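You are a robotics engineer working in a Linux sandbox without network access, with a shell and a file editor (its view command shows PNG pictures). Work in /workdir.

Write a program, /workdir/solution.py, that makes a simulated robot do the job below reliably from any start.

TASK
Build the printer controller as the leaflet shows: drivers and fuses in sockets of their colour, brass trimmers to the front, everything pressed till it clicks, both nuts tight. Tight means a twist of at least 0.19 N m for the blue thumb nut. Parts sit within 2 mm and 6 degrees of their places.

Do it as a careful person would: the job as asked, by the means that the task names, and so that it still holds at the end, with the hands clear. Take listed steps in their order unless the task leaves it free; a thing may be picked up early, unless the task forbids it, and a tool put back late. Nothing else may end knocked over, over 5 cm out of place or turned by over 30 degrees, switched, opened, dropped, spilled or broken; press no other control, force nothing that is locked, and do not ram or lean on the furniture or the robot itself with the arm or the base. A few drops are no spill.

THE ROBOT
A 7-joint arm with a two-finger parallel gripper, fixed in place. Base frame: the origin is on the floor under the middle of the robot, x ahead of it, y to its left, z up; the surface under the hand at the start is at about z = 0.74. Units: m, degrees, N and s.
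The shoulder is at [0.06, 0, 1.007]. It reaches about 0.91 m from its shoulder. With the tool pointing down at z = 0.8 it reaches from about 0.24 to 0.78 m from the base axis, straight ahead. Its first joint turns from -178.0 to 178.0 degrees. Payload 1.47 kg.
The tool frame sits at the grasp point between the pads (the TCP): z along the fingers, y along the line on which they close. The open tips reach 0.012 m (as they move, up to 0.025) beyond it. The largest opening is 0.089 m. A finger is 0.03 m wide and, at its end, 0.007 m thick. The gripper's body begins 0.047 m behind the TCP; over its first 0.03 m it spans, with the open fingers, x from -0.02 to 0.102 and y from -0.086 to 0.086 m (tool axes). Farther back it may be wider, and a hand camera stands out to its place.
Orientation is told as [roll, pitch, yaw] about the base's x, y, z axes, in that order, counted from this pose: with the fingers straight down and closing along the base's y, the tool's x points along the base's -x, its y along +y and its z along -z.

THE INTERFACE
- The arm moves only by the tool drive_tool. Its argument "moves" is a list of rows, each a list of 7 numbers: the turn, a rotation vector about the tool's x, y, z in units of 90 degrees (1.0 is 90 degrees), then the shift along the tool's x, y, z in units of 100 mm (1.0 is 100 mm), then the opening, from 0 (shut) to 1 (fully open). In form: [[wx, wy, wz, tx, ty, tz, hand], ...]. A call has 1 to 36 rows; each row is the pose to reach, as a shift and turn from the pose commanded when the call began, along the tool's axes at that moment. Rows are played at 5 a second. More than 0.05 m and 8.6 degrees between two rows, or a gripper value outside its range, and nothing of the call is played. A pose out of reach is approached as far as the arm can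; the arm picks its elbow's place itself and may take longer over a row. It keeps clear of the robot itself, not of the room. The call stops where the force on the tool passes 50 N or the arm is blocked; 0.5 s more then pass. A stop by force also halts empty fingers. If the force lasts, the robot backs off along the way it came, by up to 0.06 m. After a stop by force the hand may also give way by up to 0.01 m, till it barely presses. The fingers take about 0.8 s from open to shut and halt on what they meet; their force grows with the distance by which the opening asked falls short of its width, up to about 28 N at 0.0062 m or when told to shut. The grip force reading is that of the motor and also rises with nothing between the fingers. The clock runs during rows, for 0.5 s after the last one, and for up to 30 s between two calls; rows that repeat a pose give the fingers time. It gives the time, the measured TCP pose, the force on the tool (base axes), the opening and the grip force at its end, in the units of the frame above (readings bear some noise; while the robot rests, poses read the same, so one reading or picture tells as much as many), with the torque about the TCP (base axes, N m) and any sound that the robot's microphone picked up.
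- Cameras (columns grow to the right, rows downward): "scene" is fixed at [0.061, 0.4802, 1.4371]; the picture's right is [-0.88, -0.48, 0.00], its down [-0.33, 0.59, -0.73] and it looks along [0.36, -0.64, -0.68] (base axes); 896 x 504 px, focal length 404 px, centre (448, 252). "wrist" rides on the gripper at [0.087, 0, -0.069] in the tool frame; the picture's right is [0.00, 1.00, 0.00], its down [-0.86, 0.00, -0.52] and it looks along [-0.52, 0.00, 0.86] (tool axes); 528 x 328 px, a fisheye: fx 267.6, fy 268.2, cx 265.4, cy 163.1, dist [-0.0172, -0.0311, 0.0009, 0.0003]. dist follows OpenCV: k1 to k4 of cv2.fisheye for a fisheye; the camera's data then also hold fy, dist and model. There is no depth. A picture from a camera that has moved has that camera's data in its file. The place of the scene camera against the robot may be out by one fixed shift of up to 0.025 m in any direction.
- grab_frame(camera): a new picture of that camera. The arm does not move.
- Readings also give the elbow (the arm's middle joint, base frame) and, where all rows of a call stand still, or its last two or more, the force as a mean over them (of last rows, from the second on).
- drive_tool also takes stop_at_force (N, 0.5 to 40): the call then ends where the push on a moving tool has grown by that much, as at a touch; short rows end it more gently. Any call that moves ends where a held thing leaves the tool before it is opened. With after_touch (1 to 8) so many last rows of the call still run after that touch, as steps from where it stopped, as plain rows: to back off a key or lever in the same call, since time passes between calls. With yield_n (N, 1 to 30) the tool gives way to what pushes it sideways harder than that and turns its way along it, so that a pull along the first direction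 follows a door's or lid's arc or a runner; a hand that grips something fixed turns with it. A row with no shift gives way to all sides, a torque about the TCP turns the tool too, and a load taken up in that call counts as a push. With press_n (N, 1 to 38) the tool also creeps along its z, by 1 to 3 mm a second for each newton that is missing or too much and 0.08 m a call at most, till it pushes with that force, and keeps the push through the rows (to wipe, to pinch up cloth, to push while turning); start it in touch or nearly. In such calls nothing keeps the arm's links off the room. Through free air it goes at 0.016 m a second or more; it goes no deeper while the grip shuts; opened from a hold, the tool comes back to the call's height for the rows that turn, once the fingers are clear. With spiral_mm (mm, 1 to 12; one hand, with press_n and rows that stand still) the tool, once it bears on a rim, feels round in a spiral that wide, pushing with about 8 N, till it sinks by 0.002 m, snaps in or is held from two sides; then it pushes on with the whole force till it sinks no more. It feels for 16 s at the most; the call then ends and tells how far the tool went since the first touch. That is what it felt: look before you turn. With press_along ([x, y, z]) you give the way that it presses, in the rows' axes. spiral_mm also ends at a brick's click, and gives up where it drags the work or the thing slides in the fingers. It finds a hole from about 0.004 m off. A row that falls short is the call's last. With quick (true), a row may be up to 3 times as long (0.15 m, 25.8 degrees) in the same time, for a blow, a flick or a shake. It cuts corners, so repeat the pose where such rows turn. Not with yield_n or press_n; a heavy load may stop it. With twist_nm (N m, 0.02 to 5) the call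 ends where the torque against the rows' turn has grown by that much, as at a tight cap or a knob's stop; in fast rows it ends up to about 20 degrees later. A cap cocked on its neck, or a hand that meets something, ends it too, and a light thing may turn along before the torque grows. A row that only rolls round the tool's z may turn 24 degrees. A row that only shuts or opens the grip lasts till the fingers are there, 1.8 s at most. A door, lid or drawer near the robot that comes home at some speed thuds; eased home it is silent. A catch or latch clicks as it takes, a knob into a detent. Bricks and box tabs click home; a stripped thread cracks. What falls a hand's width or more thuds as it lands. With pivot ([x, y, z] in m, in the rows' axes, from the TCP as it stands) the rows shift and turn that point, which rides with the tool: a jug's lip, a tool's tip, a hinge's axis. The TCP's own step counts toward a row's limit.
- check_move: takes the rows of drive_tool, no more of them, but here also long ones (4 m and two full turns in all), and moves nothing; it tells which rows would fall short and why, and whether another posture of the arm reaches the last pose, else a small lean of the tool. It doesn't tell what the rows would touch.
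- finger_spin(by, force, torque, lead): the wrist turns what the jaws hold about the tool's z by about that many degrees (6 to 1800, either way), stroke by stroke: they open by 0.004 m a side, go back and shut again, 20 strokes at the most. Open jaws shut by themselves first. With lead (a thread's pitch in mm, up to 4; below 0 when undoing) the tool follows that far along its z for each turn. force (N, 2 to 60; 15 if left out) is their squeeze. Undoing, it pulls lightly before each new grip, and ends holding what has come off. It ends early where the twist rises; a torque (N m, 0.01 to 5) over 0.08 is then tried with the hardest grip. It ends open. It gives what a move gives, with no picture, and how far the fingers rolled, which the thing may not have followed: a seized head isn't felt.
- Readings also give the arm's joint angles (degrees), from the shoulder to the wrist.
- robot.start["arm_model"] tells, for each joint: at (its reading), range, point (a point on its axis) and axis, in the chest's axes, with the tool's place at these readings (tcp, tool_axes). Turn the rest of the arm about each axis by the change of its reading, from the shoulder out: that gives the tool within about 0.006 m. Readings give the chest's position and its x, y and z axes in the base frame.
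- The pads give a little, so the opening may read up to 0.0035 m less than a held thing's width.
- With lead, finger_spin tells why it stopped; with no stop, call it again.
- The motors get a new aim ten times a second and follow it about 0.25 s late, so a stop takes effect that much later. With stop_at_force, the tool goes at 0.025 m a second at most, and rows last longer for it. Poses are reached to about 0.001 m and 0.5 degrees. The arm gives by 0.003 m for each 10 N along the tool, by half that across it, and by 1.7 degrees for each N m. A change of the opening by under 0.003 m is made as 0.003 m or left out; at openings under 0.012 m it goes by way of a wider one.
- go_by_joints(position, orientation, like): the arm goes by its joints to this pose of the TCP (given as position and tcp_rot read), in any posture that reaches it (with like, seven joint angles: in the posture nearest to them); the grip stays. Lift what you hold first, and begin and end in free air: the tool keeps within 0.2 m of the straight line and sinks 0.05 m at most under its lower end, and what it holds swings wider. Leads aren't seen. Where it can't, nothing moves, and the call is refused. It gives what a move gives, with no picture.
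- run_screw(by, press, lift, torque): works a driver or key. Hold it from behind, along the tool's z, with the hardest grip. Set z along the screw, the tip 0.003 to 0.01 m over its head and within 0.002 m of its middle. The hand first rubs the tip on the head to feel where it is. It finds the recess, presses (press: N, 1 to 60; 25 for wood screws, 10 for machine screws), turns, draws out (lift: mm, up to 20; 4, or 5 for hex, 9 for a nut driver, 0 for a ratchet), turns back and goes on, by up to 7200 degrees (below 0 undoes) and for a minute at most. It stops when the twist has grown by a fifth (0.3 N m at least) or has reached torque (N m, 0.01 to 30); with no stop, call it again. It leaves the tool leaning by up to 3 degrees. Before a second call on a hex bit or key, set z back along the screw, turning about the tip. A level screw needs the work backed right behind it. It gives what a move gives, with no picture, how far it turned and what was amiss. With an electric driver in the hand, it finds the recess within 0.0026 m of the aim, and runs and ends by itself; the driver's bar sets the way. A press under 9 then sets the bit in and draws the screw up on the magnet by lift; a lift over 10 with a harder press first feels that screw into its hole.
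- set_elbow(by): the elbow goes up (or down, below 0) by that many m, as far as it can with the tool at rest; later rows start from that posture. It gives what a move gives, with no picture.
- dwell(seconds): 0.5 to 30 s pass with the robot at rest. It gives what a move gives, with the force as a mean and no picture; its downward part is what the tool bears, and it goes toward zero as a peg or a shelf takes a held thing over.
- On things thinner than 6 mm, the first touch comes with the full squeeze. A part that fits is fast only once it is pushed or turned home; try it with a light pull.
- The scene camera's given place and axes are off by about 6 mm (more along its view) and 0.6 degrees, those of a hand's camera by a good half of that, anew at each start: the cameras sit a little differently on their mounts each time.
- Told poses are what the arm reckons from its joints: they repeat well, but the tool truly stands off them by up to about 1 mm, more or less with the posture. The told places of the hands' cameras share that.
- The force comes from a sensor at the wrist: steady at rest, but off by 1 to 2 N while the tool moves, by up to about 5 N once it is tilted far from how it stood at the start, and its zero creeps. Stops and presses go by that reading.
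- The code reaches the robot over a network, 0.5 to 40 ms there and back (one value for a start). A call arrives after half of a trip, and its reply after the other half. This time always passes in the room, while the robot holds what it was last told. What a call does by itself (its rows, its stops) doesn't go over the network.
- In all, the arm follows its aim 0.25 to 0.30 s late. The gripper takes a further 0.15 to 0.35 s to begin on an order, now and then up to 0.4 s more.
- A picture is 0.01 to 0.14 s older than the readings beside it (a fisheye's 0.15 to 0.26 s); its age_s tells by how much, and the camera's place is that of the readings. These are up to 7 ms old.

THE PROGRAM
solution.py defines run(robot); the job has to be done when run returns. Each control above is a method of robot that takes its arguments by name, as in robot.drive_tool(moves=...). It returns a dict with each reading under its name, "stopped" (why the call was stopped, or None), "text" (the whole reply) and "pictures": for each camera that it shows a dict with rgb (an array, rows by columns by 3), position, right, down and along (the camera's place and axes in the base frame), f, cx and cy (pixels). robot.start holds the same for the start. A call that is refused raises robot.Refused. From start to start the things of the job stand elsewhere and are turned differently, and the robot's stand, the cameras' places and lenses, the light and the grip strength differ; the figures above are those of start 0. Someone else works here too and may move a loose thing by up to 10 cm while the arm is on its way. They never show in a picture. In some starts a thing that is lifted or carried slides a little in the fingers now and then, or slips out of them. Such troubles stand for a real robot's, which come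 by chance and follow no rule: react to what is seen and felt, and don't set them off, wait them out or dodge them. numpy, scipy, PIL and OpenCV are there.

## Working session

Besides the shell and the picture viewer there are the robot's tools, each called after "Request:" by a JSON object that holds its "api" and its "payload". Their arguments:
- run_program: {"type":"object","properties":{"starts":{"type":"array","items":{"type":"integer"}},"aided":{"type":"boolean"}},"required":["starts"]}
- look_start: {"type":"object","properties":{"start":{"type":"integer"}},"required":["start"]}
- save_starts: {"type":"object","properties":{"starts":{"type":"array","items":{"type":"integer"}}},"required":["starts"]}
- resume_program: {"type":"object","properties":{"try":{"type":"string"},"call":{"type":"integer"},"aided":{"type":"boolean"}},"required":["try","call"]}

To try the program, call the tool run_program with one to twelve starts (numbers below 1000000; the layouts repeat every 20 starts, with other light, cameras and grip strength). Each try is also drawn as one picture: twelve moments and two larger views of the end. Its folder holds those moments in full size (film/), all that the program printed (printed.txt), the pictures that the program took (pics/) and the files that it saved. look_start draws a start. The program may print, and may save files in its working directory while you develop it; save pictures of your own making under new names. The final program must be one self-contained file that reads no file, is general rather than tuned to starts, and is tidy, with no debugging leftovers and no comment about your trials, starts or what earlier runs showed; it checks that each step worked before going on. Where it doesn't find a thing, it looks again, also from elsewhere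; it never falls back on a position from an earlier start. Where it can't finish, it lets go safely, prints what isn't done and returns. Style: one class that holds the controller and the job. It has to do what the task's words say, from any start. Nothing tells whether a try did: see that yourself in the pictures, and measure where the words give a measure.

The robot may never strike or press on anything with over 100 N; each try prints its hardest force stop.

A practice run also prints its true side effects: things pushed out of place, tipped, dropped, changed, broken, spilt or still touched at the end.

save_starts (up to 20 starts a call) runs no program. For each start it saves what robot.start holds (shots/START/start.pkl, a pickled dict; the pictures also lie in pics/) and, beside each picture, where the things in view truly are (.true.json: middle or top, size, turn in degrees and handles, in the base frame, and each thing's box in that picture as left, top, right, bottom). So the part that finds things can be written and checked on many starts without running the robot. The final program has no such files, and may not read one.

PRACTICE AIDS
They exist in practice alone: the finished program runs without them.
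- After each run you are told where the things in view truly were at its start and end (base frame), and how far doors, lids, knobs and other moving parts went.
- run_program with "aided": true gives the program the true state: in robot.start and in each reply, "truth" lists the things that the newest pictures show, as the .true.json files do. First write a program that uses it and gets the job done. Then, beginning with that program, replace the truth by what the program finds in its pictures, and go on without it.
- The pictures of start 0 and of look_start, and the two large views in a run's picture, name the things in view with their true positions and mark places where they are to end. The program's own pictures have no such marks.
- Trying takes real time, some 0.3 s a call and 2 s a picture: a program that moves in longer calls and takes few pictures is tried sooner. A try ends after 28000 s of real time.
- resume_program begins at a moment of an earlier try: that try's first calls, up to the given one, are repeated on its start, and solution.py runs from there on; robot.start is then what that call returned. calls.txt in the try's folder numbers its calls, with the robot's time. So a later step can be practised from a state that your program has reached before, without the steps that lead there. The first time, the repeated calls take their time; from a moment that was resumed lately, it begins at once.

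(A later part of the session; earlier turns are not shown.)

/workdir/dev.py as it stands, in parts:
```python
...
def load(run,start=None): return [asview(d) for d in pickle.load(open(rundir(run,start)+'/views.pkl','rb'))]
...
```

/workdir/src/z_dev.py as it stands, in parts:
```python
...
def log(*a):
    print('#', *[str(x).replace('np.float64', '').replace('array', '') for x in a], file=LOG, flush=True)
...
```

```bash
cd /workdir && sed -n 290,400p runs/041_start173/log.txt | cut -c1-250; grep -n "out of reach\|blocked" runs/039*/log.txt runs/037*/log.txt runs/038*/log.txt 2>/dev/null | cut -c1-260 | head -30
```

```text
1801 creep<feel 23 4 380.8 11.9 791.8 [-0.2, -30.0, -0.2] F [-0.2, -0.3, -0.5] g 18.8 q7 -174 out of reach, approached as far as the arm can: row 12 (row 12: the arm would meet the robot's body; short by 0.004 m and 0.0 degrees)
# touched [-0.8  0.1  9.9] seat yaw in tool 90
1802 press<insert 6 7 2 381.0 12.1 791.0 [-0.2, -30.0, -0.1] F [-0.3, -0.2, -0.7] g 18.8 q7 -175 out of reach, approached as far as the arm can: row 1 (row 1: the arm would meet the robot's body; short by 0.0 m and 0.0 degrees)
# offered [-0.6 -0.1  9.1]
1803 press<peck 6 13 2 381.0 11.8 789.9 [-0.1, -29.9, -0.2] F [-0.1, -0.2, -0.9] g 18.8 q7 -176 out of reach, approached as far as the arm can: row 1 (row 1: the arm would meet the robot's body; short by 0.0 m and 0.0 degrees)
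# pecked [0.9 0.1 8. ] 1.1
1804 press<peck 6 2 2 412.9 -63.2 815.1 [1.4, -35.2, -12.9] F [8.6, -13.6, 9.5] g 18.8 q7 -170 stopped in row 1: the arm was blocked; the commanded pose is now the measured one
1805 follow<peck 22 414.2 -63.8 815.1 [1.2, -35.2, -13.3] F [0.1, -3.7, 0.6] g 18.8 q7 -171 stopped in row 2: the arm was blocked (arm near the robot's body); the commanded pose is now the measured one
# TROUBLE red fuse the arm stopped short
1807 follow<lift 4 412.7 -60.9 843.9 [1.1, -35.0, -12.6] F [0.1, 0.1, -1.0] g 18.8 q7 -150
1811 follow<travel 22 376.0 -108.2 841.8 [42.5, -1.1, -151.4] F [0.0, -0.2, -0.7] g 18.8 q7 80
1812 follow<travel 19 349.9 -135.0 829.8 [32.5, 46.5, 137.8] F [0.2, 0.0, -1.1] g 18.8 q7 175 out of reach, approached as far as the arm can: row 14 (row 14: joint 2, 7 at its end (1 is at the shoulder); short by 0.003 m and 7.0 degrees)
# travel failed False
1814 follow<mend_posture 10 439.9 -178.1 960.9 [32.2, 46.4, 137.8] F [0.0, 0.0, -0.8] g 18.8 q7 169
# mend [-122.  -97.   62.  124. -115.  -65.  169.]
# mend [-122.  -97.   62.  124. -115.  -65.  169.]
# mend [-122.  -97.   62.  124. -115.  -65.  169.]
# mend [-122.  -97.   62.  124. -115.  -65.  169.]
# mend [-122.  -97.   62.  124. -115.  -65.  169.]
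1820 follow<lift 4 439.6 -177.8 990.5 [32.1, 46.3, 137.7] F [0.1, 0.1, -1.3] g 18.8 q7 168
1821 check best_in_reach<choose_place row 4, 5, 6, 7, 8 (row 4: joint 2, 7 at its end (1 is at the shoulder); short by 0.041 m and 6.0 degrees; anothe
1822 check best_in_reach<choose_place row 3, 4, 5, 6, 7, 8 (row 3: joint 2, 7 at its end (1 is at the shoulder); short by 0.02 m and 4.0 degrees; anot
1823 check best_in_reach<choose_place row 3, 4, 5, 6, 7, 8 (row 3: joint 2, 7 at its end (1 is at the shoulder); short by 0.009 m and 2.0 degrees; ano
1824 check best_in_reach<choose_place row 3, 4, 5, 6, 7, 8 (row 3: joint 2, 7 at its end (1 is at the shoulder); short by 0.018 m and 4.0 degrees; ano
1825 check best_in_reach<choose_place row 4, 5, 6, 7, 8 (row 4: joint 2, 7 at its end (1 is at the shoulder); short by 0.036 m and 5.0 degrees; anothe
1826 check best_in_reach<choose_place row 4, 5, 6, 7, 8 (row 4: joint 2, 7 at its end (1 is at the shoulder); short by 0.044 m and 8.0 degrees; anothe
1827 check best_in_reach<choose_place row 3, 4, 5, 6, 7, 8 (row 3: joint 2, 7 at its end (1 is at the shoulder); short by 0.031 m and 8.0 degrees; ano
1828 check best_in_reach<choose_place row 4, 5, 6, 7, 8 (row 4: joint 2, 7 at its end (1 is at the shoulder); short by 0.028 m and 4.0 degrees; anothe
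1829 check best_in_reach<choose_place row 3, 4, 5, 6, 7, 8 (row 3: joint 2, 7 at its end (1 is at the shoulder); short by 0.031 m and 9.0 degrees; ano
1830 check best_in_reach<choose_place row 5, 6, 7, 8 (row 5: joint 2, 7 at its end (1 is at the shoulder); short by 0.041 m and 4.0 degrees; another p
1831 check best_in_reach<choose_place row 4, 5, 6, 7, 8 (row 4: joint 2, 7 at its end (1 is at the shoulder); short by 0.041 m and 7.0 degrees; anothe
1832 check best_in_reach<choose_place row 4, 5, 6, 7, 8 (row 4: joint 2, 7 at its end (1 is at the shoulder); short by 0.017 m and 2.0 degrees; anothe
1833 check best_in_reach<choose_place row 3, 4, 5, 6, 7, 8, 9 (row 3: joint 2, 7 at its end (1 is at the shoulder); short by 0.007 m and 1.0 degrees; 
1834 check best_in_reach<choose_place row 3, 4, 5, 6, 7, 8 (row 3: joint 2, 7 at its end (1 is at the shoulder); short by 0.007 m and 1.0 degrees; ano
1835 check best_in_reach<choose_place row 4, 5, 6, 7, 8 (row 4: joint 2, 7 at its end (1 is at the shoulder); short by 0.038 m and 6.0 degrees; anothe
1836 check best_in_reach<choose_place row 4, 5, 6, 7, 8 (row 4: joint 2, 7 at its end (1 is at the shoulder); short by 0.009 m and 1.0 degrees; anothe
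1837 check best_in_reach<choose_place row 3, 4, 5, 6, 7, 8 (row 3: joint 2, 7 at its end (1 is at the shoulder); short by 0.011 m and 2.0 degrees; ano
1838 check best_in_reach<choose_place row 4, 5, 6, 7, 8 (row 4: joint 2, 7 at its end (1 is at the shoulder); short by 0.008 m and 1.0 degrees; anothe
1839 check best_in_reach<choose_place row 6, 7, 8 (row 6: joint 2, 7 at its end (1 is at the shoulder); short by 0.024 m and 4.0 degrees; another post
1840 check best_in_reach<choose_place row 5, 6, 7, 8 (row 5: joint 2, 7 at its end (1 is at the shoulder); short by 0.043 m and 5.0 degrees; another p
1841 check best_in_reach<choose_place row 5, 6, 7, 8 (row 5: joint 2, 7 at its end (1 is at the shoulder); short by 0.032 m and 4.0 degrees; another p
1842 check best_in_reach<choose_place row 3, 4, 5, 6, 7, 8 (row 3: joint 2, 7 at its end (1 is at the shoulder); short by 0.022 m and 5.0 degrees; ano
1843 check best_in_reach<choose_place row 5, 6, 7, 8 (row 5: joint 2, 7 at its end (1 is at the shoulder); short by 0.021 m and 3.0 degrees; another p
1847 follow<travel 9 341.2 -221.0 776.4 [-0.1, 59.7, 105.1] F [0.2, 0.2, -0.8] g 18.8 q7 156
1848 creep<put_down 15 3 341.7 -222.0 766.7 [-0.2, 59.7, 105.0] F [0.4, 0.2, -0.1] g 18.8 q7 153 stopped in row 15: TOUCH
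# put down [349.1, -247.9, 742.5, 90.0, -0.0, -165.0] cost -800 touch -0.4
1850 set_gap<release 3 341.6 -221.0 766.8 [-0.2, 59.7, 105.0] F [0.1, 0.2, -0.8] g 28.0 q7 153
1851 follow<lift 4 341.7 -221.4 796.6 [-0.2, 59.6, 105.0] F [0.2, -0.2, -0.9] g 28.0 q7 149
# ranked red fuse 1.35 [349.1, -247.9]
1853 follow<mend_posture 7 389.3 -259.2 959.9 [-0.4, 59.8, 104.7] F [-0.1, 0.0, -1.1] g 88.8 q7 113
# mend [-81. -40.  51. 159. -68.  13. 113.]
1854 mend_posture<close_views go_by_joints [0.3897736272802794, -0.2600948956638852, 0.96] [0, 0, np.float64(105.11477305234075)] [np.float64(-38.263105442379505), -15, 0, 130, 0, 60, np.float64(36.62212150527978)] 389.6 -259.7 960.4 [-0.1, -0.1, 105
1858 follow<travel 7 337.0 -226.3 815.9 [0.2, -0.1, 120.0] F [-0.2, -0.4, -0.5] g 88.8 q7 22
1860 picture 61 close_views<inspect<_logged_inspect
1863 follow<travel 22 346.8 -250.1 819.0 [-0.2, 0.1, -114.9] F [-0.3, -0.1, -0.5] g 88.8 q7 -105
1864 follow<travel 5 348.0 -254.4 816.3 [-0.2, 0.1, -90.0] F [-0.1, -0.1, -0.5] g 88.8 q7 -131
1866 picture 62 close_views<inspect<_logged_inspect
# inspect red fuse ([348.3, -247.1, 742.1, 87.1, -0.2, -164.7], (0.87), 0.84, True)
#   truth  [0.1 1.  0.5] -165.0 90
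# grip red fuse [0.0, 23.7, 26.9, -180.0, 30.0, 90.0] cost 0 0 w 18.8 gap 28.8 slanted direct
1869 follow<travel 22 343.5 -228.4 822.7 [32.7, 35.4, 152.9] F [0.2, -0.2, -0.6] g 28.8 q7 105
1870 follow<travel 7 341.8 -221.3 796.3 [-0.5, 60.1, 105.2] F [0.2, -0.4, -0.6] g 28.8 q7 165
1872 picture 63 look_again<take<fetch
# hover ([348.1, -247.1, 742.5, 90.0, -0.0, -165.2], (0.84), 'off', ([-0.3,  0. ]))
1873 follow<settle 1 341.0 -221.4 797.5 [-0.4, 60.1, 104.5] F [0.0, 0.1, -0.8] g 28.8 q7 164
1875 creep<take 12 5 341.1 -221.2 769.5 [0.6, 60.1, 105.3] F [-0.2, -0.1, -0.8] g 28.8 q7 170
1876 creep<take 10 3 340.7 -221.1 765.7 [0.6, 60.1, 105.3] F [0.0, 0.0, -0.6] g 28.8 q7 170 stopped in row 9: TOUCH
# slant touch -0.5328121027915467
1878 follow<settle 1 341.0 -221.2 765.8 [0.1, 59.8, 104.9] F [0.0, -0.2, -0.8] g 28.8 q7 170
# short -0.2
1881 set_gap<take 3 341.6 -221.1 766.0 [0.1, 59.8, 104.9] F [0.0, -0.2, -0.7] g 18.8 q7 170
1882 creep<take 5 6 341.6 -220.8 778.2 [0.1, 59.9, 104.9] F [0.2, -0.2, -0.9] g 18.8 q7 168
1885 follow<travel 22 361.1 -64.8 901.9 [34.8, -18.6, -98.7] F [-0.1, -0.1, -0.6] g 18.8 q7 28
1886 follow<travel 15 338.1 12.1 799.2 [0.0, -30.0, -0.1] F [0.1, -0.4, -0.5] g 18.8 q7 -31
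1888 picture 64 check_hold<offer<insert
# truth in hand [-1.2  0.6 -0. ] tilt 0 yaw 0
# in hand ((0.32), (2.29), ([-0.8, -0.1, -0.1]), ([-0. ,  0.2,  0. ])) ((0.33), (1.8), ([ 0. , -0. , -1.5]), ([-0.1, -4. ,  0. ])) gap 0.0
1889 follow<offer 3 382.6 13.0 798.9 [0.0, -29.9, -0.2] F [-0.1, -0.4, -0.6] g 18.8 q7 -26
1891 follow<settle 1 381.6 12.7 799.0 [0.0, -30.0, -0.2] F [-0.2, -0.1, -0.5] g 18.8 q7 -26
1893 creep<feel 23 4 381.1 12.5 787.1 [0.1, -30.0, -0.2] F [-0.6, -0.6, 1.1] g 18.8 q7 -17 stopped in row 16: TOUCH
# touched [-0.2  0.3  5.1] seat yaw in tool 90
1894 press<insert 6 7 2 381.1 12.5 786.1 [0.0, -30.4, -0.2] F [-0.8, -1.3, 5.3] g 18.8 q7 -16
# offered [-0.2  0.3  4.1]
1895 press<peck 6 13 2 380.8 12.3 783.8 [0.1, -30.7, -0.1] F [-1.1, 0.7, 10.0] g 18.8 q7 -13
# pecked [ 0.4 -0.6  1.8] 2.3
1896 press<insert 6 16 2 380.9 11.9 780.1 [0.2, -31.2, -0.2] F [-2.5, -0.5, 17.9] g 18.8 q7 -10 heard: snap
# pressed [-0.8  0.5 -1.9] True
1897 press<insert 6 3 2 381.3 12.1 780.7 [-0.2, -30.0, 0.0] F [2.1, 0.3, 3.9] g 18.8 q7 -13
1898 set_gap<release 3 381.3 12.2 780.8 [-0.2, -30.0, 0.0] F [0.0, -0.3, -0.3] g 28.0 q7 -13
1899 follow<lift 4 380.5 11.7 808.8 [0.2, -29.3, -0.2] F [-0.2, -0.2, -0.5] g 28.0 q7 -32
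# ranked yellow fuse 0.93 [240.0, 166.9]
1901 follow<mend_posture 6 479.7 15.1 956.8 [0.0, -29.5, -0.2] F [-0.1, -0.5, -0.4] g 88.8 q7 -15
# mend [ -60.  -10.   54.  124. -162.  -33.  -16.]
1902 mend_posture<close_views go_by_joints [0.47970248632374446, 0.015805789245307525, 0.96] [0, 0, np.float64(-57.84328831077926)] [np.float64(2.1567116892207525), -15, 0, 130, 0, 60, np.float64(-120.0)] 479.7 15.5 959.6 [0.0, -0.1, -58.0] F [-0.4, 
1906 follow<travel 22 277.9 153.2 836.9 [-4.5, -12.3, -163.9] F [-0.1, -0.6, -0.2] g 88.8 q7 0
1907 follow<travel 4 247.6 156.3 817.6 [0.2, -15.3, -179.7] F [-0.2, -0.5, 0.0] g 88.8 q7 16
1909 picture 65 close_views<inspect<_logged_inspect
1912 follow<travel 22 271.1 145.4 928.7 [-11.2, 15.0, -62.8] F [-0.8, -0.9, 0.0] g 88.8 q7 -98
1913 follow<travel 7 276.5 142.0 845.2 [0.1, 19.9, -30.1] F [-0.7, -0.5, -0.5] g 88.8 q7 -134
1915 picture 66 close_views<inspect<_logged_inspect
# inspect yellow fuse ([238.5, 167.6, 741.5, 88.1, -0.1, 36.8], (0.87), 0.93, True)
#   truth  [-0.3  0.   0.5] 37.0 90
# grip yellow fuse [-0.0, 23.7, 17.5, 90.0, -90.0, 0.0] cost 464 64 w 18.8 gap 28.8  
1918 follow<travel 22 260.3 149.2 930.3 [-6.4, -4.4, -152.7] F [-0.3, -0.3, -0.3] g 28.3 q7 -9
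1919 follow<travel 16 248.7 154.4 797.6 [0.2, -0.3, 126.9] F [-0.7, -0.5, -0.4] g 28.3 q7 63
1921 picture 67 look_again<take<fetch
# hover ([238.4, 167.9, 742.5, 90.0, 0.0, 36.9], (0.86), 'off', ([-0.2,  0.3]))
1922 follow<settle 1 249.3 153.0 796.5 [0.1, 0.2, 127.0] F [0.0, -0.4, -0.2] g 28.3 q7 65
1924 follow<settle 1 249.2 154.3 797.8 [0.1, 0.2, 127.0] F [-0.1, -0.3, -0.2] g 28.3 q7 65
1926 creep<take 16 5 248.8 154.7 765.6 [-0.1, -0.3, 126.5] F [-0.1, -0.5, -0.1] g 28.3 q7 69
# short -0.5
runs/039_start167/log.txt:909:1337 follow<travel 22 390.5 301.0 826.7 [-4.4, -28.5, 49.4] F [-1.3, 0.1, 1.7] g 18.7 q7 176 out of reach, approached as far as the arm can: row 21 (row 21: joint 7 at its end (1 is at the shoulder); short by 0.002 m and 5.0 degre
runs/039_start171/log.txt:867:1312 follow<offer 3 424.0 12.7 800.4 [0.3, -30.1, 0.1] F [-0.5, 1.1, 0.3] g 18.7 q7 -176 out of reach, approached as far as the arm can: row 3 (row 3: the arm would meet the robot's body; short by 0.006 m and 0.0 degrees)
runs/039_start171/log.txt:868:1314 follow<settle 1 423.8 12.6 800.4 [0.3, -30.1, 0.1] F [-0.5, 1.0, 0.2] g 18.7 q7 -176 out of reach, approached as far as the arm can: row 1 (row 1: the arm would meet the robot's body; short by 0.007 m and 0.0 degrees)
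runs/039_start171/log.txt:869:1316 follow<settle 1 423.8 12.6 800.4 [0.3, -30.1, 0.1] F [-0.6, 1.0, 0.2] g 18.7 q7 -176 out of reach, approached as far as the arm can: row 1 (row 1: the arm would meet the robot's body; short by 0.007 m and 0.0 degrees)
runs/039_start171/log.txt:870:1318 creep<feel 24 4 423.8 12.6 800.4 [0.3, -30.1, 0.1] F [-0.5, 0.9, 0.1] g 18.7 q7 -176 out of reach, approached as far as the arm can: row 4 (row 4: the arm would meet the robot's body; short by 0.004 m and 0.0 degrees)
runs/039_start173/log.txt:960:# TROUBLE red fuse a pose is out of reach
runs/039_start173/log.txt:1002:# TROUBLE red fuse a pose is out of reach
runs/039_start173/log.txt:1042:# TROUBLE red fuse a pose is out of reach
runs/039_start173/log.txt:1083:# TROUBLE red fuse a pose is out of reach
runs/039_start173/log.txt:1125:# TROUBLE red fuse a pose is out of reach
runs/039_start173/log.txt:1167:# TROUBLE red fuse a pose is out of reach
runs/039_start173/log.txt:1211:# TROUBLE red fuse a pose is out of reach
runs/039_start173/log.txt:1253:# TROUBLE red fuse a pose is out of reach
runs/039_start173/log.txt:1295:# TROUBLE red fuse a pose is out of reach
runs/039_start173/log.txt:1374:# TROUBLE red fuse a pose is out of reach
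runs/037_start137/log.txt:534:780 follow<travel 22 385.7 397.8 852.2 [-8.9, 5.4, -177.5] F [-0.7, -0.4, 0.3] g 88.4 q7 175 out of reach, approached as far as the arm can: row 15 (row 15: joint 7 at its end (1 is at the shoulder); short by 0.002 m and 7.0 degre
runs/038_start125/log.txt:792:1195 follow<travel 22 387.9 110.0 825.2 [-2.9, -29.1, 9.9] F [0.2, -0.7, 1.0] g 18.7 q7 145 out of reach, approached as far as the arm can: row 21 (row 21: the arm would meet the robot's body; short by 0.001 m and 3.0 degrees)
```

```bash
cd /workdir && cat dev.py; cat src/c_parts.py; ls runs | tail -40
```

```text
import os; os.environ["OPENBLAS_NUM_THREADS"]="1"
import pickle,sys,time,json,glob
for _f in sorted(glob.glob('/workdir/src/[a-y]_*.py')): exec(compile(open(_f).read(),_f,'exec'))
np.set_printoptions(precision=2,suppress=True,linewidth=190)
from vw import grid,label
def asview(d):
    v=Record(**d); v.rgb=v.rgb.astype(np.float32)/255; v.hidden=hidden_by_hand(v,2); return v
def rundir(run,start=None): return sorted(glob.glob(f'/workdir/runs/{run}_start{"*" if start is None else start}'))[0]
def load(run,start=None): return [asview(d) for d in pickle.load(open(rundir(run,start)+'/views.pkl','rb'))]
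def picview(p,tool,gap,corr=np.eye(4),name=''):
    told=pose(p['position'],Rotation.from_matrix(np.c_[p['right'],p['down'],p['along']]).as_matrix())
    return asview(dict(camera=told@corr,focal=np.array([p['f'],p['fy']]),centre=np.array([p['cx'],p['cy']]),lens=np.r_[p['dist'][::-1],1],size=(528,328),rgb=p['rgb'],softness=0.85,tool=tool,gap=gap,name=name))
def oldload(run):
    C=pickle.load(open('/workdir/cal3.pkl','rb'))[1]
    return [picview(s['pic'],pose(s['p'],s['R']),s['gap'],C,s['name']) for s in pickle.load(open(rundir(run)+'/shots.pkl','rb')) if 'fy' in s['pic']]
def startview(s):
    st=pickle.load(open(f'/workdir/shots/{s}/start.pkl','rb'))
    return picview(st['pictures']['wrist'],pose(st['position'],Rotation.from_euler('xyz',st['tcp_rot'],degrees=True).as_matrix()@np.diag([-1,1,-1])),st['finger_gap'])
def truth(s): return json.load(open(f'/workdir/shots/{s%20}/pics/000_scene.true.json'))['things']
def u8(rgb,g=1): return np.ascontiguousarray(np.clip(rgb[...,::-1]*255*g,0,255).astype(np.uint8))
def overlay(v,items,window=None,k=4,raw=False,margin=8):
    if window is None: window=window_round(v,apply(items[0][1],items[0][0].points),margin)
    l,t,r,b=window
    im=cv2.resize(v.rgb[t:b,l:r,::-1],None,fx=k,fy=k,interpolation=cv2.INTER_CUBIC)
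    im=np.clip(im*235/max(np.percentile(im,99.5),0.25),0,255).astype(np.uint8)
    if not raw:
      for m,T in items:
        f=m.shade[draw(v,m,T,window,k)]
        e=(f!=np.roll(f,1,0))|(f!=np.roll(f,1,1)); im[e]=(0.4*im[e]+0.6*np.array([0,255,255])).astype(np.uint8)
    return np.ascontiguousarray(im[::-1,::-1] if v.lens is not None else im)
def pad(im,w,h):
    s=min(1,w/im.shape[1],h/im.shape[0]); im=cv2.resize(im,None,fx=s,fy=s,interpolation=cv2.INTER_AREA) if s<1 else im
    o=np.zeros((h,w,3),np.uint8); o[:im.shape[0],:im.shape[1]]=im[:h,:w]; return o
def show(T): return np.round(np.r_[T[:3,3]*1000,Rotation.from_matrix(T[:3,:3]).as_euler('xyz',degrees=True)],1).tolist()
def P(x,y,z,yaw): return shift(x*MM,y*MM,z*MM)@turn(Z,yaw)
def surveyed(run,st):
    base,mount=pickle.load(open(rundir(run,st)+'/cal.pkl','rb'))[:2]
    vs=[v for v in load(run,st) if 'survey' in v.name or 'listcomp' in v.name]
    for v in vs: v.camera=v.tool@mount; v.hidden=hidden_by_hand(v,2)
    return base,vs
PB={p.name.replace(' driver',' stepper driver').replace('heat sink','small heat sink').replace('terminal','green terminal'):p for p in SMALL_PARTS}
def state(run,st,tag):
    d=pickle.load(open(f'{rundir(run,st)}/state_{tag}.pkl','rb'))
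    for k in ('loose','fixed','holder')[:2+('holder' in d)]: d[k]=cv2.imdecode(d[k],-1).astype(np.float32)/1e5
    return Record(**d)
ALL={p.name:p for p in [BOARD,COVER,*SMALL_PARTS]}
def R6(x,y,z,a,b,c): return pose(np.array([x,y,z])*MM,Rotation.from_euler('xyz',[a,b,c],degrees=True).as_matrix())
def crop(v,p,items,h=45,k=3,raw=False):
    u=project(v,p); l,t=int(np.clip(u[0]-h,0,528-2*h)),int(np.clip(u[1]-h,0,328-2*h))
    return overlay(v,items,(l,t,l+2*h,t+2*h),k=k,raw=raw)
def log(*a): print(*[str(x).replace('np.float64','') for x in a])
def sheet(ims,cols=3,w=None,h=None,name='a'):
    w=w or max(i.shape[1] for i in ims); h=h or max(i.shape[0] for i in ims)
    ims=[pad(i,w,h) for i in ims]
    while len(ims)%cols: ims.append(ims[0]*0)
    cv2.imwrite(f'/workdir/v/{name}.png',np.vstack([np.hstack(ims[i:i+cols]) for i in range(0,len(ims),cols)]))
def builder(run,st,tag):
    g={}; os.chdir('/tmp'); exec(open('/workdir/src/z_dev.py').read().replace("def show(","def _show(").replace('def log(','def _log(').replace('np.set_printoptions','dict'),globals()); os.chdir('/workdir')
    return restore(None,rundir(run,st),tag)
def samples(run='030',starts=(61,65,68,72)):
    import re
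    for st in starts:
        V=load(run,st); base=state(run,st,0).base
        Ps=[v for v in V if 'portraits' in v.name]; sets=[Ps[i:i+5] for i in range(0,len(Ps),5)]; lines=open(rundir(run,st)+'/log.txt').read().split('==== checkpoint')
        for chunk in lines:
            m=re.search(r'SAMPLE (\d+) (.*?) (\d+) \[',chunk)
            if not m or 'INJECTED' not in chunk: continue
            i,name,n=int(m[1]),m[2],int(m[3]); k=[s[0].number for s in sets].index(n)
            if st==61 and i>10: continue
            def tr(vs): return {(t['name'],tuple(t['centre'])):t for v in vs for t in v.truth or [] if isinstance(t,dict) and 'centre' in t and name.split()[0] in t['name'] and name.split()[-1] in t['name']}
            old=tr(sets[k-1]); new=[t for key,t in tr(sets[k]).items() if all(np.linalg.norm(np.subtract(key[1],o[1]))>0.003 for o in old)]
            new=min(new,key=lambda t:np.linalg.norm(t['centre']-base[:3,3]),default=None)
            fitted=[j for j in (0,2,4,5,7,16) if j<i and not (st==72 and j==5)]
            yield Record(st=st,step=i,part=ALL[name],before=sets[k-1],after=sets[k],base=base,truth=new,fitted=fitted,at=None if new is None else apply(inv(base),new['centre'])/MM)
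def SS(): return [Record(**{**s,'part':ALL[s['part']]}) for s in pickle.load(open('/tmp/S.pkl','rb'))]


# ---------------------------------------------------------------- the kit (mm; x right, y back, z up from the foot)

SIDES = (-1, 1)
DRIVER_COLOURS = ("red", "green", "purple", "white", "blue")
DRIVER_X = (-68.2, -34.1, 0, 34.1, 68.2)
BACK_ROW, FRONT_ROW = 14.5, -17.8
FUSE_X = {"red": -37.5, "yellow": 37.5}
HEADER_X = (-74.5, 74.5)
STUD_X = (-108.6, 108.6)
SLOT_Y = 22
STAND, HOLDER_PLATE = 12 * MM, 4 * MM
NUT_PITCH, NUT_TWIST = 1.4, 0.25


def base_solids():
    solids = [block("slate", 205.2, 57.2, (0, 4.1))]
    for s in SIDES:
        solids += [block("slate", (s * 102.6, s * 114.8), 57.2, (0, 43)),
                   block("slate", (s * 114.8, s * 136.6), 24, (0, 4)),
                   rod("steel", (s * 127.4, 0), 8.7, (4, 5.8)),
                   rod("steel", (s * 108.6, 0), 4.8, (43, 58)),
                   rod("slate", (s * 92, 18), 4.5, (10, 16))]
    return solids + [rod("slate", (x, s * 18), 9.5, (4.1, 10)) for x in (-92, 0, 92) for s in SIDES]


def socket_solids(paint, x, y, crosswise=False):
    def bar(paint, offset, width, length, z):
        if crosswise:
            return block(paint, about(x, length), about(y + offset, width), z)
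        return block(paint, about(x + offset, width), about(y, length), z)

    return ([bar(paint, 0, 7.6, 22.85, (1.6, 7.3))] + [bar(paint, s * 6.35, 5.1, 22.85, (1.6, 9.9)) for s in SIDES]
            + [bar("dark " + paint, s * 6.35, 2.4, 20.5, mark(9.9)) for s in SIDES])


def board_solids():
    solids = [block("navy", 200, 58, (0, 1.6))] + [rod("black", (s * 91.6, 18), 4.4, mark(1.6)) for s in SIDES]
    for paint, x in zip(DRIVER_COLOURS, DRIVER_X):
        solids += socket_solids(paint, x, BACK_ROW)
    for x in (-51.2, -17.1, 17.1, 51.2):
        solids += [block("black", about(x, 5.6), about(19, 5.6), (1.6, 2.9)), rod("steel", (x, 8.1), 5.2, (1.6, 6))]
    for paint, x in FUSE_X.items():
        solids += [block(paint, about(x, 21.3), about(FRONT_ROW, 7.1), (1.6, 8.7)),
                   block("dark " + paint, about(x, 18.4), about(FRONT_ROW, 2.8), mark(8.7))]
    for x in HEADER_X:
        solids += frame("pine", (x, FRONT_ROW), (22.5, 11.4), 1.3, (1.6, 9.6))
    return solids + socket_solids("black", 0, FRONT_ROW, crosswise=True)


def cover_solids():
    solids = [block("white", 230, 58.2, (0, 3.9)), rod("teal", (0, 0), 31.8, mark(3.9))]
    solids += frame("white", (0, 0), (47.2, 47.2), 2.4, (3.9, 7.5))
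    for s in SIDES:
        solids.append(rod("steel", (s * 108.5, 0), 7.2, mark(3.9)))
        solids += [block("black", about(s * (39 + 8 * i), 1.8), 36.2, mark(3.9)) for i in range(6)]
    return solids


def module_solids(paint):
    solids = [block(paint, 15.2, 20.3, (8.6, 10.1))]
    for s in SIDES:
        solids.append(block("black", about(s * 6.35, 2.5), 20.3, (6, 8.6)))
        for y in (np.arange(8) - 3.5) * 2.54:
            solids += [block("brass", about(s * 6.35, 0.7), about(y, 0.7), (0, 6)),
                       block("brass", about(s * 6.35, 1.2), about(y, 1.2), mark(10.1))]
    return solids


def driver_solids(paint):
    return module_solids(paint) + [block("black", 9, about(2, 9), (10.1, 11.1)),
                                   rod("brass", (0, -7.8), 4.3, (10.1, 11.7))]


def radio_solids():
    return module_solids("black") + [block("steel", 9.8, 13.7, (10.1, 12.8))]


def sink_solids():
    return ([block("metal", 13, 13, (0, 2.4)), block("dark metal", 13, 13, mark(2.4))]
            + [block("metal", about(i * 2.975, 1.1), 13, (2.42, 11.6)) for i in range(-2, 3)])


def fuse_solids(paint):
    return ([block(paint, 18.8, 5, (7, 19))] + [block("steel", about(s * 4.6, 5.2), 0.8, (0, 7)) for s in SIDES]
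            + [block("dark " + paint, about(s * 1.3, 1.8), 3, mark(19)) for s in SIDES])


def terminal_solids():
    solids = [block("green", 21, 11, (8, 21)), block("green", 18, 7, (0, 8))]
    for x in (np.arange(4) - 1.5) * 5.05:
        solids += [rod("steel", (15, x), 3.1, span, axis=1) for span in ((-5.52, -5.5), mark(5.5))]
        solids.append(block("black", about(x, 3), 3.8, mark(21)))
    return solids


def fan_solids():
    corners = [(18, -20), (20, -18), (20, 18), (18, 20), (-18, 20), (-20, 18), (-20, -18), (-18, -20)]
    solids = [prism("black", corners, 0, 10)]
    for hub, face, top in (("blue", 10, 10.03), ("black", -0.02, -0.05)):
        solids += [rod("dark black", (0, 0), 36, mark(face)), rod(hub, (0, 0), 16.4, mark(top))]
        solids += [rod("slate", (x * 15.6, y * 15.6), 4.4, mark(face)) for x in SIDES for y in SIDES]
    return solids


def nut_solids():
    return [rod("blue", (0, 0), 24.5, (0, 12)), rod("brass", (0, 0), 9.4, mark(12)),
            rod("black", (0, 0), 6.3, mark(12.03))]


def holder_solids():
    solids = [block("ivory", 31.2, 71.8, (0, 4))]
    for s in SIDES:
        solids += [block("ivory", 22, about(s * SLOT_Y, 7.5), (4, 12)),
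                   block("dark ivory", 17, about(s * SLOT_Y, 3), mark(12))]
    return solids


def kind(name, solids, period, tips, entry, rests=(Z,), falls=(-Z, X, Y), shank=12.5, stand=0):
    """A kind of part. It looks the same after a turn by period. rests are the axes that may point up as it lies
    ready, falls those that may after a mishap. The fingertips reach down to the height tips on it, or to shank
    when it is taken lying. It meets its place at entry over its seat. Upright, it waits at the height stand."""
    model = build(solids)
    low, high = model.points.min(0), model.points.max(0)

    def lying(ups):
        return [(shift(0, 0, stand * MM), period) if up is Z else (resting(model, up), period if up[2] == -1 else 360)
                for up in ups]

    return Record(name=name, model=model, paint=solids[0].paint, size=high - low, middle=(low + high) / 2,
                  radius=np.linalg.norm(high - low) / 2, period=period, rests=lying(rests), falls=lying(falls),
                  tips=tips * MM, entry=entry * MM, shank=shank * MM, stand=stand * MM, large=high[0] - low[0] > 0.1)


BASE = build(base_solids())
HOLDER = kind("fuse holder", holder_solids(), 180, 0, 0)
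BOARD = kind("board", board_solids(), 360, 2.2, 5, stand=12)
COVER = kind("cover", cover_solids(), 180, -4, 15, stand=12)
DRIVERS = [kind(paint + " driver", driver_solids(paint), 360, 5.6, 6, falls=(-Z, X, -X, Y, -Y))
           for paint in DRIVER_COLOURS]
SINK = kind("heat sink", sink_solids(), 180, 3, 2)
FUSES = [kind(paint + " fuse", fuse_solids(paint), 180, 10, 5, (Z, Y), (Y + 0.4 * Z, Y - 0.4 * Z, -Z, X), stand=5)
         for paint in FUSE_X]
RADIO = kind("radio module", radio_solids(), 180, 5.6, 6)
TERMINAL = kind("terminal block", terminal_solids(), 180, 11, 7, (Z, Y), (-Z, X), shank=16.3)
FAN = kind("fan", fan_solids(), 90, 5, 4)
NUT = kind("thumb nut", nut_solids(), 30, 3, 7)
SMALL_PARTS = [*DRIVERS, SINK, *FUSES, RADIO, TERMINAL, FAN, NUT]


def leaflet():
    """The steps in their order: a part and its seat on the base."""
    def on_board(x, y, z):
        return shift(x * MM, y * MM, (11 + z) * MM)

    return [(BOARD, on_board(0, 0, 0)),
            *((driver, on_board(x, BACK_ROW, 4.2)) for driver, x in zip(DRIVERS, DRIVER_X)),
            *((SINK, on_board(x, BACK_ROW + 2, 15.4)) for x in DRIVER_X),
            *((fuse, on_board(x, FRONT_ROW, 4.2)) for fuse, x in zip(FUSES, FUSE_X.values())),
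            (RADIO, on_board(0, FRONT_ROW, 4.2) @ turn(Z, 90)),
            *((TERMINAL, on_board(x, FRONT_ROW, 2.6)) for x in HEADER_X),
            (COVER, shift(0, 0, 43.8 * MM)),
            (FAN, shift(0, 0, 48 * MM)),
            *((NUT, shift(x * MM, 0, 48 * MM)) for x in STUD_X)]
036_start106
036_start107
036_start109
036_start110
036_start111
036_start113
036_start114
036_start116
036_start117
036_start118
037_start119
037_start126
037_start129
037_start137
038_start120
038_start121
038_start123
038_start124
038_start125
038_start128
038_start132
038_start135
038_start139
038_start146
038_start149
038_start157
039_start120
039_start132
039_start157
039_start162
039_start167
039_start170
039_start171
039_start173
039_start174
039_start176
039_start178
039_start183
040_start183
041_start173
```

```bash
cd /workdir && python3 - <<'E'
import pickle,glob,re
st=pickle.load(open('shots/0/start.pkl','rb'))
import pprint
print(st['arm_model'])
for f in sorted(glob.glob('runs/03[6-9]*/log.txt')+glob.glob('runs/04*/log.txt')):
    L=open(f).read().split('\n')
    for i,l in enumerate(L):
        if 'slanted direct' in l:
            out=[]
            for m in L[i+1:i+60]:
                if m.startswith('# ranked') or 'checkpoint' in m: break
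                if 'set_gap<take' in m: out.append('take '+re.sub(r' F .*q7',' q7',m.split('take')[1]))
                if 'creep<feel' in m and not any('feel' in o for o in out): out.append('feel '+re.sub(r' F .*q7',' q7',m.split('feel')[1])[:70])
                if 'TROUBLE' in m or 'travel failed' in m or 'mend [' in m and out: out.append(m[:60])
            print(f[5:17],sum('check offer' in m for m in L[i:i+30]),' | '.join(out))
E
```

```text
{'at': [75.04, -46.43, -42.76, 118.16, -29.81, 98.26, -142.18], 'range': [[-175.0, 175.0], [-116.0, 118.0], [-175.0, 175.0], [-3.0, 181.0], [-175.0, 175.0], [-95.0, 178.0], [-175.0, 175.0]], 'point': [[0.06, 0.0, 0.0], [0.06, 0.0, 0.0], [0.0052, -0.2051, 0.202], [0.0465, -0.1886, 0.2299], [0.3302, -0.0171, 0.3456], [0.3302, -0.0171, 0.3456], [0.3903, 0.0295, 0.2486]], 'axis': [[0.0, 0.0, 1.0], [-0.9661, 0.2581, 0.0], [-0.187, -0.6999, 0.6893], [-0.5885, 0.6416, 0.4919], [0.7817, 0.6069, 0.1436], [-0.6133, 0.7899, 0.0], [-0.0001, -0.0001, -1.0]], 'slides': [False, False, False, False, False, False, False], 'tcp': [0.3903, 0.0295, 0.0988], 'tool_axes': [[-1.0, -0.0001, 0.0001], [-0.0001, 1.0, -0.0001], [-0.0001, -0.0001, -1.0]]}
036_start104 0 take  3 360.6 217.4 766.6 [-0.4, 60.1, 119.7] q7 161 | feel  23 4 295.4 455.1 787.4 [0.3, -30.2, 44.9] q7 -80 stopped in row 16: T
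036_start106 0 take  3 383.2 202.9 766.2 [-0.4, 60.4, 119.6] q7 153 | feel  22 4 331.2 419.7 786.3 [0.1, -30.0, 45.4] q7 -75 stopped in row 16: T
036_start106 0 take  3 349.1 341.3 766.7 [0.0, 59.5, -66.7] q7 -155 | feel  23 4 384.7 366.4 789.8 [0.1, -30.0, 44.9] q7 -153 stopped in row 14:  | # TROUBLE yellow fuse it did not click
036_start106 0 take  3 382.4 203.4 766.4 [0.0, 59.9, 120.5] q7 158 | feel  23 4 384.8 367.1 787.7 [0.0, -30.2, 45.2] q7 -73 stopped in row 17: T
036_start107 0 take  3 355.3 329.4 766.8 [0.4, 59.5, -59.1] q7 -150 | feel  23 4 367.0 384.3 786.7 [-0.1, -29.9, 45.0] q7 -158 stopped in row 17:
036_start107 0 take  3 427.0 259.4 766.9 [-0.2, 60.1, 134.7] q7 130 | feel  22 4 419.6 331.2 787.4 [0.1, -30.3, 45.0] q7 160 stopped in row 15: T
036_start111 0 take  3 349.2 -130.5 766.4 [0.0, 59.9, 76.8] q7 165 | feel  23 4 431.1 12.6 787.0 [0.4, -30.1, -0.3] q7 -2 stopped in row 16: TOU
036_start111 0 take  3 374.8 -104.1 766.5 [-0.4, 59.7, -116.6] q7 -120 | feel  22 4 430.5 -62.5 787.2 [-0.2, -30.3, 0.0] q7 37 stopped in row 16: TO
036_start113 0 take  3 337.9 -140.1 766.8 [-0.4, 60.0, 89.6] q7 169 | feel  23 4 381.8 12.5 786.6 [0.0, -30.0, 0.0] q7 -60 stopped in row 16: TOU
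036_start113 0 take  3 314.2 -244.5 766.4 [-0.2, 60.4, 44.8] q7 165 | # TROUBLE yellow fuse it slipped out of the fingers | take  3 350.1 -211.8 766.1 [-0.1, 0.1, 104.6] q7 39 | # TROUBLE yellow fuse it slipped out of the fingers
036_start113 0 take  3 340.1 -141.4 766.6 [-0.1, 59.8, 90.5] q7 170 | feel  23 4 381.9 -62.9 787.0 [0.0, -29.7, 0.0] q7 -56 stopped in row 15: TO
036_start114 0 take  3 357.7 -65.7 766.0 [-0.3, 60.1, 104.2] q7 169 | feel  23 4 431.6 -12.3 787.1 [-0.2, -29.9, 0.3] q7 -53 stopped in row 15: T
036_start117 0 take  3 413.7 256.7 766.6 [-0.3, 59.7, 133.7] q7 152 | feel  22 4 384.1 366.3 787.0 [0.2, -29.8, 45.0] q7 -70 stopped in row 16: T
037_start119 0 take  3 335.6 298.6 767.0 [-0.7, 60.0, 148.2] q7 146 | feel  23 4 331.1 348.9 787.7 [-0.4, -30.0, 45.3] q7 -30 stopped in row 16: 
037_start126 0 take  3 396.9 220.1 766.2 [-0.2, 59.9, 134.9] q7 157 | feel  22 4 330.2 419.6 786.5 [-0.1, -29.9, 45.1] q7 -77 stopped in row 16: 
037_start126 0 take  3 297.1 292.3 765.3 [-0.3, 60.2, -12.7] q7 -168 | feel  23 4 383.1 367.0 786.9 [-0.3, -29.9, 45.0] q7 -91 stopped in row 17:  | # mend [ -79.   41.  129.  151.  -60.   39. -133.]
037_start129 0 take  3 358.9 145.8 766.7 [-0.8, 60.2, 121.0] q7 172 | feel  23 4 384.3 295.4 787.6 [0.0, -30.4, 45.4] q7 -107 stopped in row 17:  | # mend [-134.   26.  175.  156.    0.   20.  175.]
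037_start137 0 # TROUBLE yellow fuse a finger met something
037_start137 0 take  3 397.3 303.7 766.8 [0.1, 59.6, 149.8] q7 139 | feel  23 4 383.6 365.4 787.5 [0.1, -30.1, 45.2] q7 -106 stopped in row 15:  | # travel failed False | # mend [ 108.   59. -103.  111. -114.  -86.  170.]
038_start124 0 take  3 416.2 243.6 766.7 [0.0, 60.0, 134.5] q7 153 | feel  22 4 295.4 455.2 786.2 [-0.3, -29.9, 45.4] q7 -81 stopped in row 17: 
038_start125 0 take  3 376.9 6.4 766.5 [-0.5, 60.2, -105.4] q7 -171 | # travel failed False | # mend [  41.  -27.  -21.  152.  -36.   29. -141.] | feel  22 4 430.9 113.5 787.2 [0.0, -30.1, -0.3] q7 -51 stopped in row 15: T
038_start135 0 take  3 385.8 235.6 766.6 [-0.4, 60.2, 136.0] q7 155 | feel  23 4 295.4 455.1 785.7 [-0.1, -30.1, 44.8] q7 -80 stopped in row 18: 
038_start139 0 take  3 331.3 198.2 766.3 [0.2, 59.9, 136.3] q7 167 | feel  22 4 330.9 348.7 787.9 [-0.3, -30.1, 45.2] q7 -63 stopped in row 15: 
038_start146 0 take  3 321.3 369.9 765.7 [0.0, 60.1, 148.0] q7 150 | feel  23 4 331.9 420.5 788.4 [-0.1, -30.1, 44.8] q7 -77 stopped in row 15: 
038_start146 0 take  3 320.6 370.0 766.7 [-0.4, 60.3, 149.6] q7 147 | feel  22 4 384.6 366.4 787.5 [0.0, -30.0, 44.8] q7 -63 stopped in row 16: T
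038_start149 0 take  3 353.7 172.2 766.3 [-0.4, 60.0, 134.5] q7 164 | feel  23 4 383.6 296.4 787.8 [0.1, -30.0, 44.8] q7 -50 stopped in row 16: T
038_start157 0 take  3 411.4 233.6 766.7 [-0.3, 59.9, 132.0] q7 154 | feel  22 4 384.4 367.5 787.3 [-0.2, -30.0, 45.3] q7 -71 stopped in row 16: 
039_start157 0 # TROUBLE yellow fuse a finger met something
039_start157 0 take  3 379.8 311.3 766.7 [0.4, 60.0, 147.9] q7 153 | feel  23 4 385.4 368.2 787.3 [0.1, -30.4, 44.7] q7 -69 stopped in row 18: T
039_start167 0 take  3 425.9 261.1 765.7 [0.0, 59.8, 133.8] q7 143 | # travel failed False | # mend [ 39. -26.   3. 155.   1.  23. 174.] | feel  23 4 419.4 332.0 786.8 [0.1, -29.8, 44.7] q7 106 stopped in row 17: T
039_start171 0 take  3 372.6 -122.2 766.6 [0.6, 59.6, -119.9] q7 -170 | feel  24 4 423.8 12.6 800.4 [0.3, -30.1, 0.1] q7 -176 out of reach, approac | # mend [ -90.  -34.   66.  132. -119.  -48.  -57.] | # TROUBLE red fuse nothing was felt at its place
039_start171 0 take  3 338.6 -234.3 766.4 [-0.2, 59.9, 59.4] q7 162 | feel  22 4 430.3 12.8 787.7 [0.1, -30.1, 0.0] q7 -2 stopped in row 14: TOUC
039_start171 0 take  3 337.3 -233.9 766.4 [0.5, 60.3, 60.9] q7 160 | feel  22 4 430.6 -62.7 787.9 [0.1, -30.0, -0.1] q7 21 stopped in row 14: TO
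039_start173 0 take  3 564.6 -118.7 766.4 [-0.1, 60.0, 89.9] q7 128 | # travel failed True | # mend [ 90.   4. -77. 131. -56.  77. 131.] | # travel failed True | # mend [-15.  -9.   2. 128.   0.  61.  77.] | # TROUBLE red fuse a pose is out of reach
039_start173 0 take  3 340.3 -142.2 766.5 [0.1, 59.9, 90.3] q7 168 | # travel failed True | # mend [ -6.  -8.   5. 141. -67.  69. 129.] | # travel failed True | # mend [-31.  -9.   4. 128.   0.  61.  63.] | # TROUBLE red fuse a pose is out of reach
039_start173 0 take  3 301.4 -198.2 766.5 [-0.3, 60.2, 74.2] q7 169 | # travel failed True | # mend [-29.  -6.  16. 139. -64.  71. 130.] | # travel failed True | # mend [-32.  -9.  -7. 128.  -2.  61.  68.] | # TROUBLE red fuse a pose is out of reach
039_start173 0 take  3 320.0 -169.9 766.2 [0.3, 60.1, 89.8] q7 170 | # travel failed True | # mend [-25. -12.  17. 145. -70.  62. 127.] | # travel failed True | # mend [-28.  -9.  -5. 128.  -1.  61.  58.] | # TROUBLE red fuse a pose is out of reach
039_start173 0 take  3 317.4 -261.2 766.6 [0.1, 60.7, 60.6] q7 162 | # travel failed True | # mend [-21.  -0.   4. 133. -60.  79. 133.] | # travel failed True | # mend [-44.  -9.  -2. 128.  -0.  61.  74.] | # TROUBLE red fuse a pose is out of reach
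039_start173 0 take  3 339.9 -120.9 766.7 [0.4, 60.1, 74.9] q7 167 | # travel failed True | # mend [-10.   5.  14. 126. -56.  85. 135.] | # travel failed True | # mend [-27.  -9.   3. 128.   1.  61.  82.] | # TROUBLE red fuse a pose is out of reach
039_start173 0 take  3 324.5 -231.6 765.6 [0.4, 60.2, 90.6] q7 167 | # travel failed True | # mend [-50. -20.  29. 151. -73.  48. 123.] | # travel failed True | # mend [-38.  -9.  -3. 128.  -0.  61.  48.] | # TROUBLE red fuse a pose is out of reach
039_start173 0 take  3 314.5 -152.5 766.4 [0.9, 60.0, 75.0] q7 168 | # travel failed True | # mend [-17.   0.  14. 132. -59.  79. 132.] | # travel failed True | # mend [-33.  -9.   2. 128.   0.  61.  74.] | # TROUBLE red fuse a pose is out of reach
039_start173 0 take  3 294.0 -181.7 766.6 [-0.2, 60.1, 59.0] q7 167 | # travel failed True | # mend [-16.   5.   6. 126. -55.  85. 135.] | # travel failed True | # mend [-34.  -9.  -4. 128.  -1.  61.  84.] | # TROUBLE red fuse a pose is out of reach
039_start173 0 take  3 326.2 -109.5 766.7 [-0.4, 59.9, -119.8] q7 -134 | # travel failed True | # mend [  51.  -35.  -92.  130.   27.   63. -113.] | # travel failed True | # mend [-18.  -9.  -5. 128.  -1.  61. -82.] | # TROUBLE red fuse a pose is out of reach
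039_start173 0 take  3 349.4 -248.9 766.6 [-0.1, 60.0, 104.4] q7 170 | feel  23 4 380.7 13.4 787.4 [-0.1, -30.0, 0.0] q7 -34 stopped in row 14: TO
039_start173 0 take  3 562.4 -120.1 766.4 [0.0, 60.0, 88.4] q7 145 | feel  23 4 380.7 -62.2 787.1 [0.0, -30.0, -0.5] q7 -124 stopped in row 15: 
039_start174 0 take  3 366.4 -89.9 766.1 [0.0, 60.0, 74.2] q7 163 | feel  22 4 431.1 -11.3 788.0 [0.1, -29.9, 0.1] q7 -66 stopped in row 12: TO
041_start173 4 take  3 563.5 -117.7 766.7 [0.0, 60.0, 89.2] q7 125 | # TROUBLE red fuse it slipped out of the fingers | # mend [ 71. -22. -71. 123. -18.  68.  54.]
041_start173 4 take  3 324.6 -128.0 766.5 [-0.3, 60.1, -121.2] q7 -167 | feel  23 4 380.8 11.9 791.8 [-0.2, -30.0, -0.2] q7 -174 out of reach, appro | # TROUBLE red fuse the arm stopped short | # travel failed False | # mend [-122.  -97.   62.  124. -115.  -65.  169.] | # mend [-122.  -97.   62.  124. -115.  -65.  169.] | # mend [-122.  -97.   62.  124. -115.  -65.  169.] | # mend [-122.  -97.   62.  124. -115.  -65.  169.] | # mend [-122.  -97.   62.  124. -115.  -65.  169.]
041_start173 0 take  3 341.6 -221.1 766.0 [0.1, 59.8, 104.9] q7 170 | feel  23 4 381.1 12.5 787.1 [0.1, -30.0, -0.2] q7 -17 stopped in row 16: TO
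041_start173 1 take  3 293.0 -234.0 766.5 [0.1, 60.1, 60.3] q7 167 | feel  23 4 380.7 -62.0 786.6 [0.1, -30.2, -0.2] q7 -123 stopped in row 16: 
```

```bash
cd /workdir && tail -5 runs/041_start173/calls.txt | cut -c1-300; cat ed.py; cat mk.sh; cat nt; cat lg; cat mkfinal.py; cat stats.py; cat x3.py
```

```text
1991 2762.6 s dwell
1992 2762.7 s check_move
1993 2762.7 s check_move
1994 2765.6 s drive_tool
1995 2766.9 s dwell
def sub(f,*pairs):
    f='/workdir/src/'+f; s=open(f).read()
    for a,b in zip(pairs[::2],pairs[1::2]):
        assert a in s,a
        s=s.replace(a,b)
    open(f,'w').write(s)
def between(f,a,b,new):
    f='/workdir/src/'+f; s=open(f).read(); i=s.index(a); j=s.index(b,i) if b else len(s)
    open(f,'w').write(s[:i]+new+s[j:])
#!/bin/bash
# mk.sh [extra files]: solution.py = src/[a-y]_*.py + extras
cd /workdir; cat src/[a-y]_*.py "$@" > solution.py; python3 -m py_compile solution.py
#!/bin/bash
# nt run start [from-checkpoint] : compact notes
grep "^#" runs/$1_start$2/log.txt | grep -v "^# mend" | awk -v c="$3" 'c==""||$0~"checkpoint "c" "{on=1} on' | sed 's/^# //; s/[(),]//g; s/  */ /g; s/\[ /[/g' | awk '/^comb/{sub(/^comb \[[^ ]* /,"[");printf "%s",$0; next} {print}' | cut -c1-${4:-330}
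#!/bin/bash
# lg run start from to : raw log between call numbers
awk -v a=$3 -v b=$4 '/^[0-9]/{n=$1} n>=a&&n<=b' runs/$1_start$2/log.txt | grep -v " picture " | cut -c1-${5:-230}
import glob, re, sys
text = ''.join(open(f).read() for f in sorted(glob.glob('/workdir/src/[a-y]_*.py'))) + open('/workdir/src/run.txt').read()
text = re.sub(r'(?m)^ *log\(.*\n', '', text)
open(sys.argv[1] if len(sys.argv) > 1 else '/workdir/solution.py', 'w').write(text)
compile(text, 'solution.py', 'exec')
import re,glob,sys
rows={}
for f in sorted(sum((glob.glob(f'runs/{r}_start*/log.txt') for r in sys.argv[1:]),[])):
    name=None; cur=[]
    for l in open(f):
        if l.startswith('# grip'): name=l.split('[')[0][7:].strip().split()[-1]
        m=re.match(r'# (touched|offered|spiralled|pressed) \[(.*?)\]',l)
        if m:
            z=float(m[2].split()[2])
            if m[1]=='touched': cur=[z]; rows.setdefault(name,[]).append(cur)
            elif m[1]=='spiralled': cur.append('S%.1f(%s,%s)'%(z,*m[2].split()[:2]))
            elif m[1]=='pressed': cur.append('P%.1f%s'%(z,'' if 'True' in l else '!'))
            else: cur.append(z)
for n,r in rows.items():
    sp=[x for x in r if any(str(y).startswith('S') for y in x)]
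    f=lambda xs:' | '.join(' '.join(map(str,x)) for x in xs)
    print(n,len(r),'spirals',len(sp)); 
    print('   plain:',f([x for x in r if x not in sp][:6]))
    if n!='fuse': print('   spiral:',f(sp[:14]))
RNG = np.random.default_rng(int(time.time()))
DROP = Record(armed=0, where='table')
_play = ControllerBuilder.play
def _dropping_play(self, poses, **options):
    caller = [f.name for f in traceback.extract_stack()[-5:]]
    if DROP.armed and self.held and 'offer' in caller and not options:
        xy = np.abs([apply(inv(self.base), T[:3, 3])[:2] for T in poses])
        over = (xy[:, 0] < 0.125) & (xy[:, 1] < (0.05 if DROP.where == 'table' else 0.035))
        ok = np.flatnonzero(~over if DROP.where == 'table' else over)
        if self.held.part.large: ok = np.arange(len(poses))
        if len(ok):
            DROP.armed -= 1
            k = int(RNG.choice(ok)); k = max(k - 1, 0)
            poses = (list(poses) + [poses[-1]] * 3)[:k + 3]
            rows = self.rows(poses)
            for r in rows[k:]: r[6] = opening_for(min(self.held.width + 9 * MM, 0.088))
            self.note(self.robot.drive_tool(moves=rows)); self.aim = self.tool
            at = apply(poses[min(k + 1, len(poses) - 1)] @ self.held.pose, self.held.part.middle)
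            log('INJECTED drop', self.held.part.name, 'at', apply(inv(self.base), at) / MM)
            return _play(self, [self.aim] * 4)
    return _play(self, poses, **options)
ControllerBuilder.play = _dropping_play
def drop_run(robot, steps, where='table', only=None, resume=None, limit=3500):
    DROP.where = where
    def body(b):
        for i, (part, seat) in enumerate(leaflet()):
            if only and i not in only: continue
            checkpoint(b, i)
            DROP.armed = list(steps).count(i)
            if b.fit_part(part, b.base @ seat): b.note_fitted(part, b.base @ seat)
            else:
                log('FAILED', part.name); print('FAILED', part.name)
                return
        checkpoint(b, 20)
    dev_run(robot, body=body, limit=limit, resume=resume)
```

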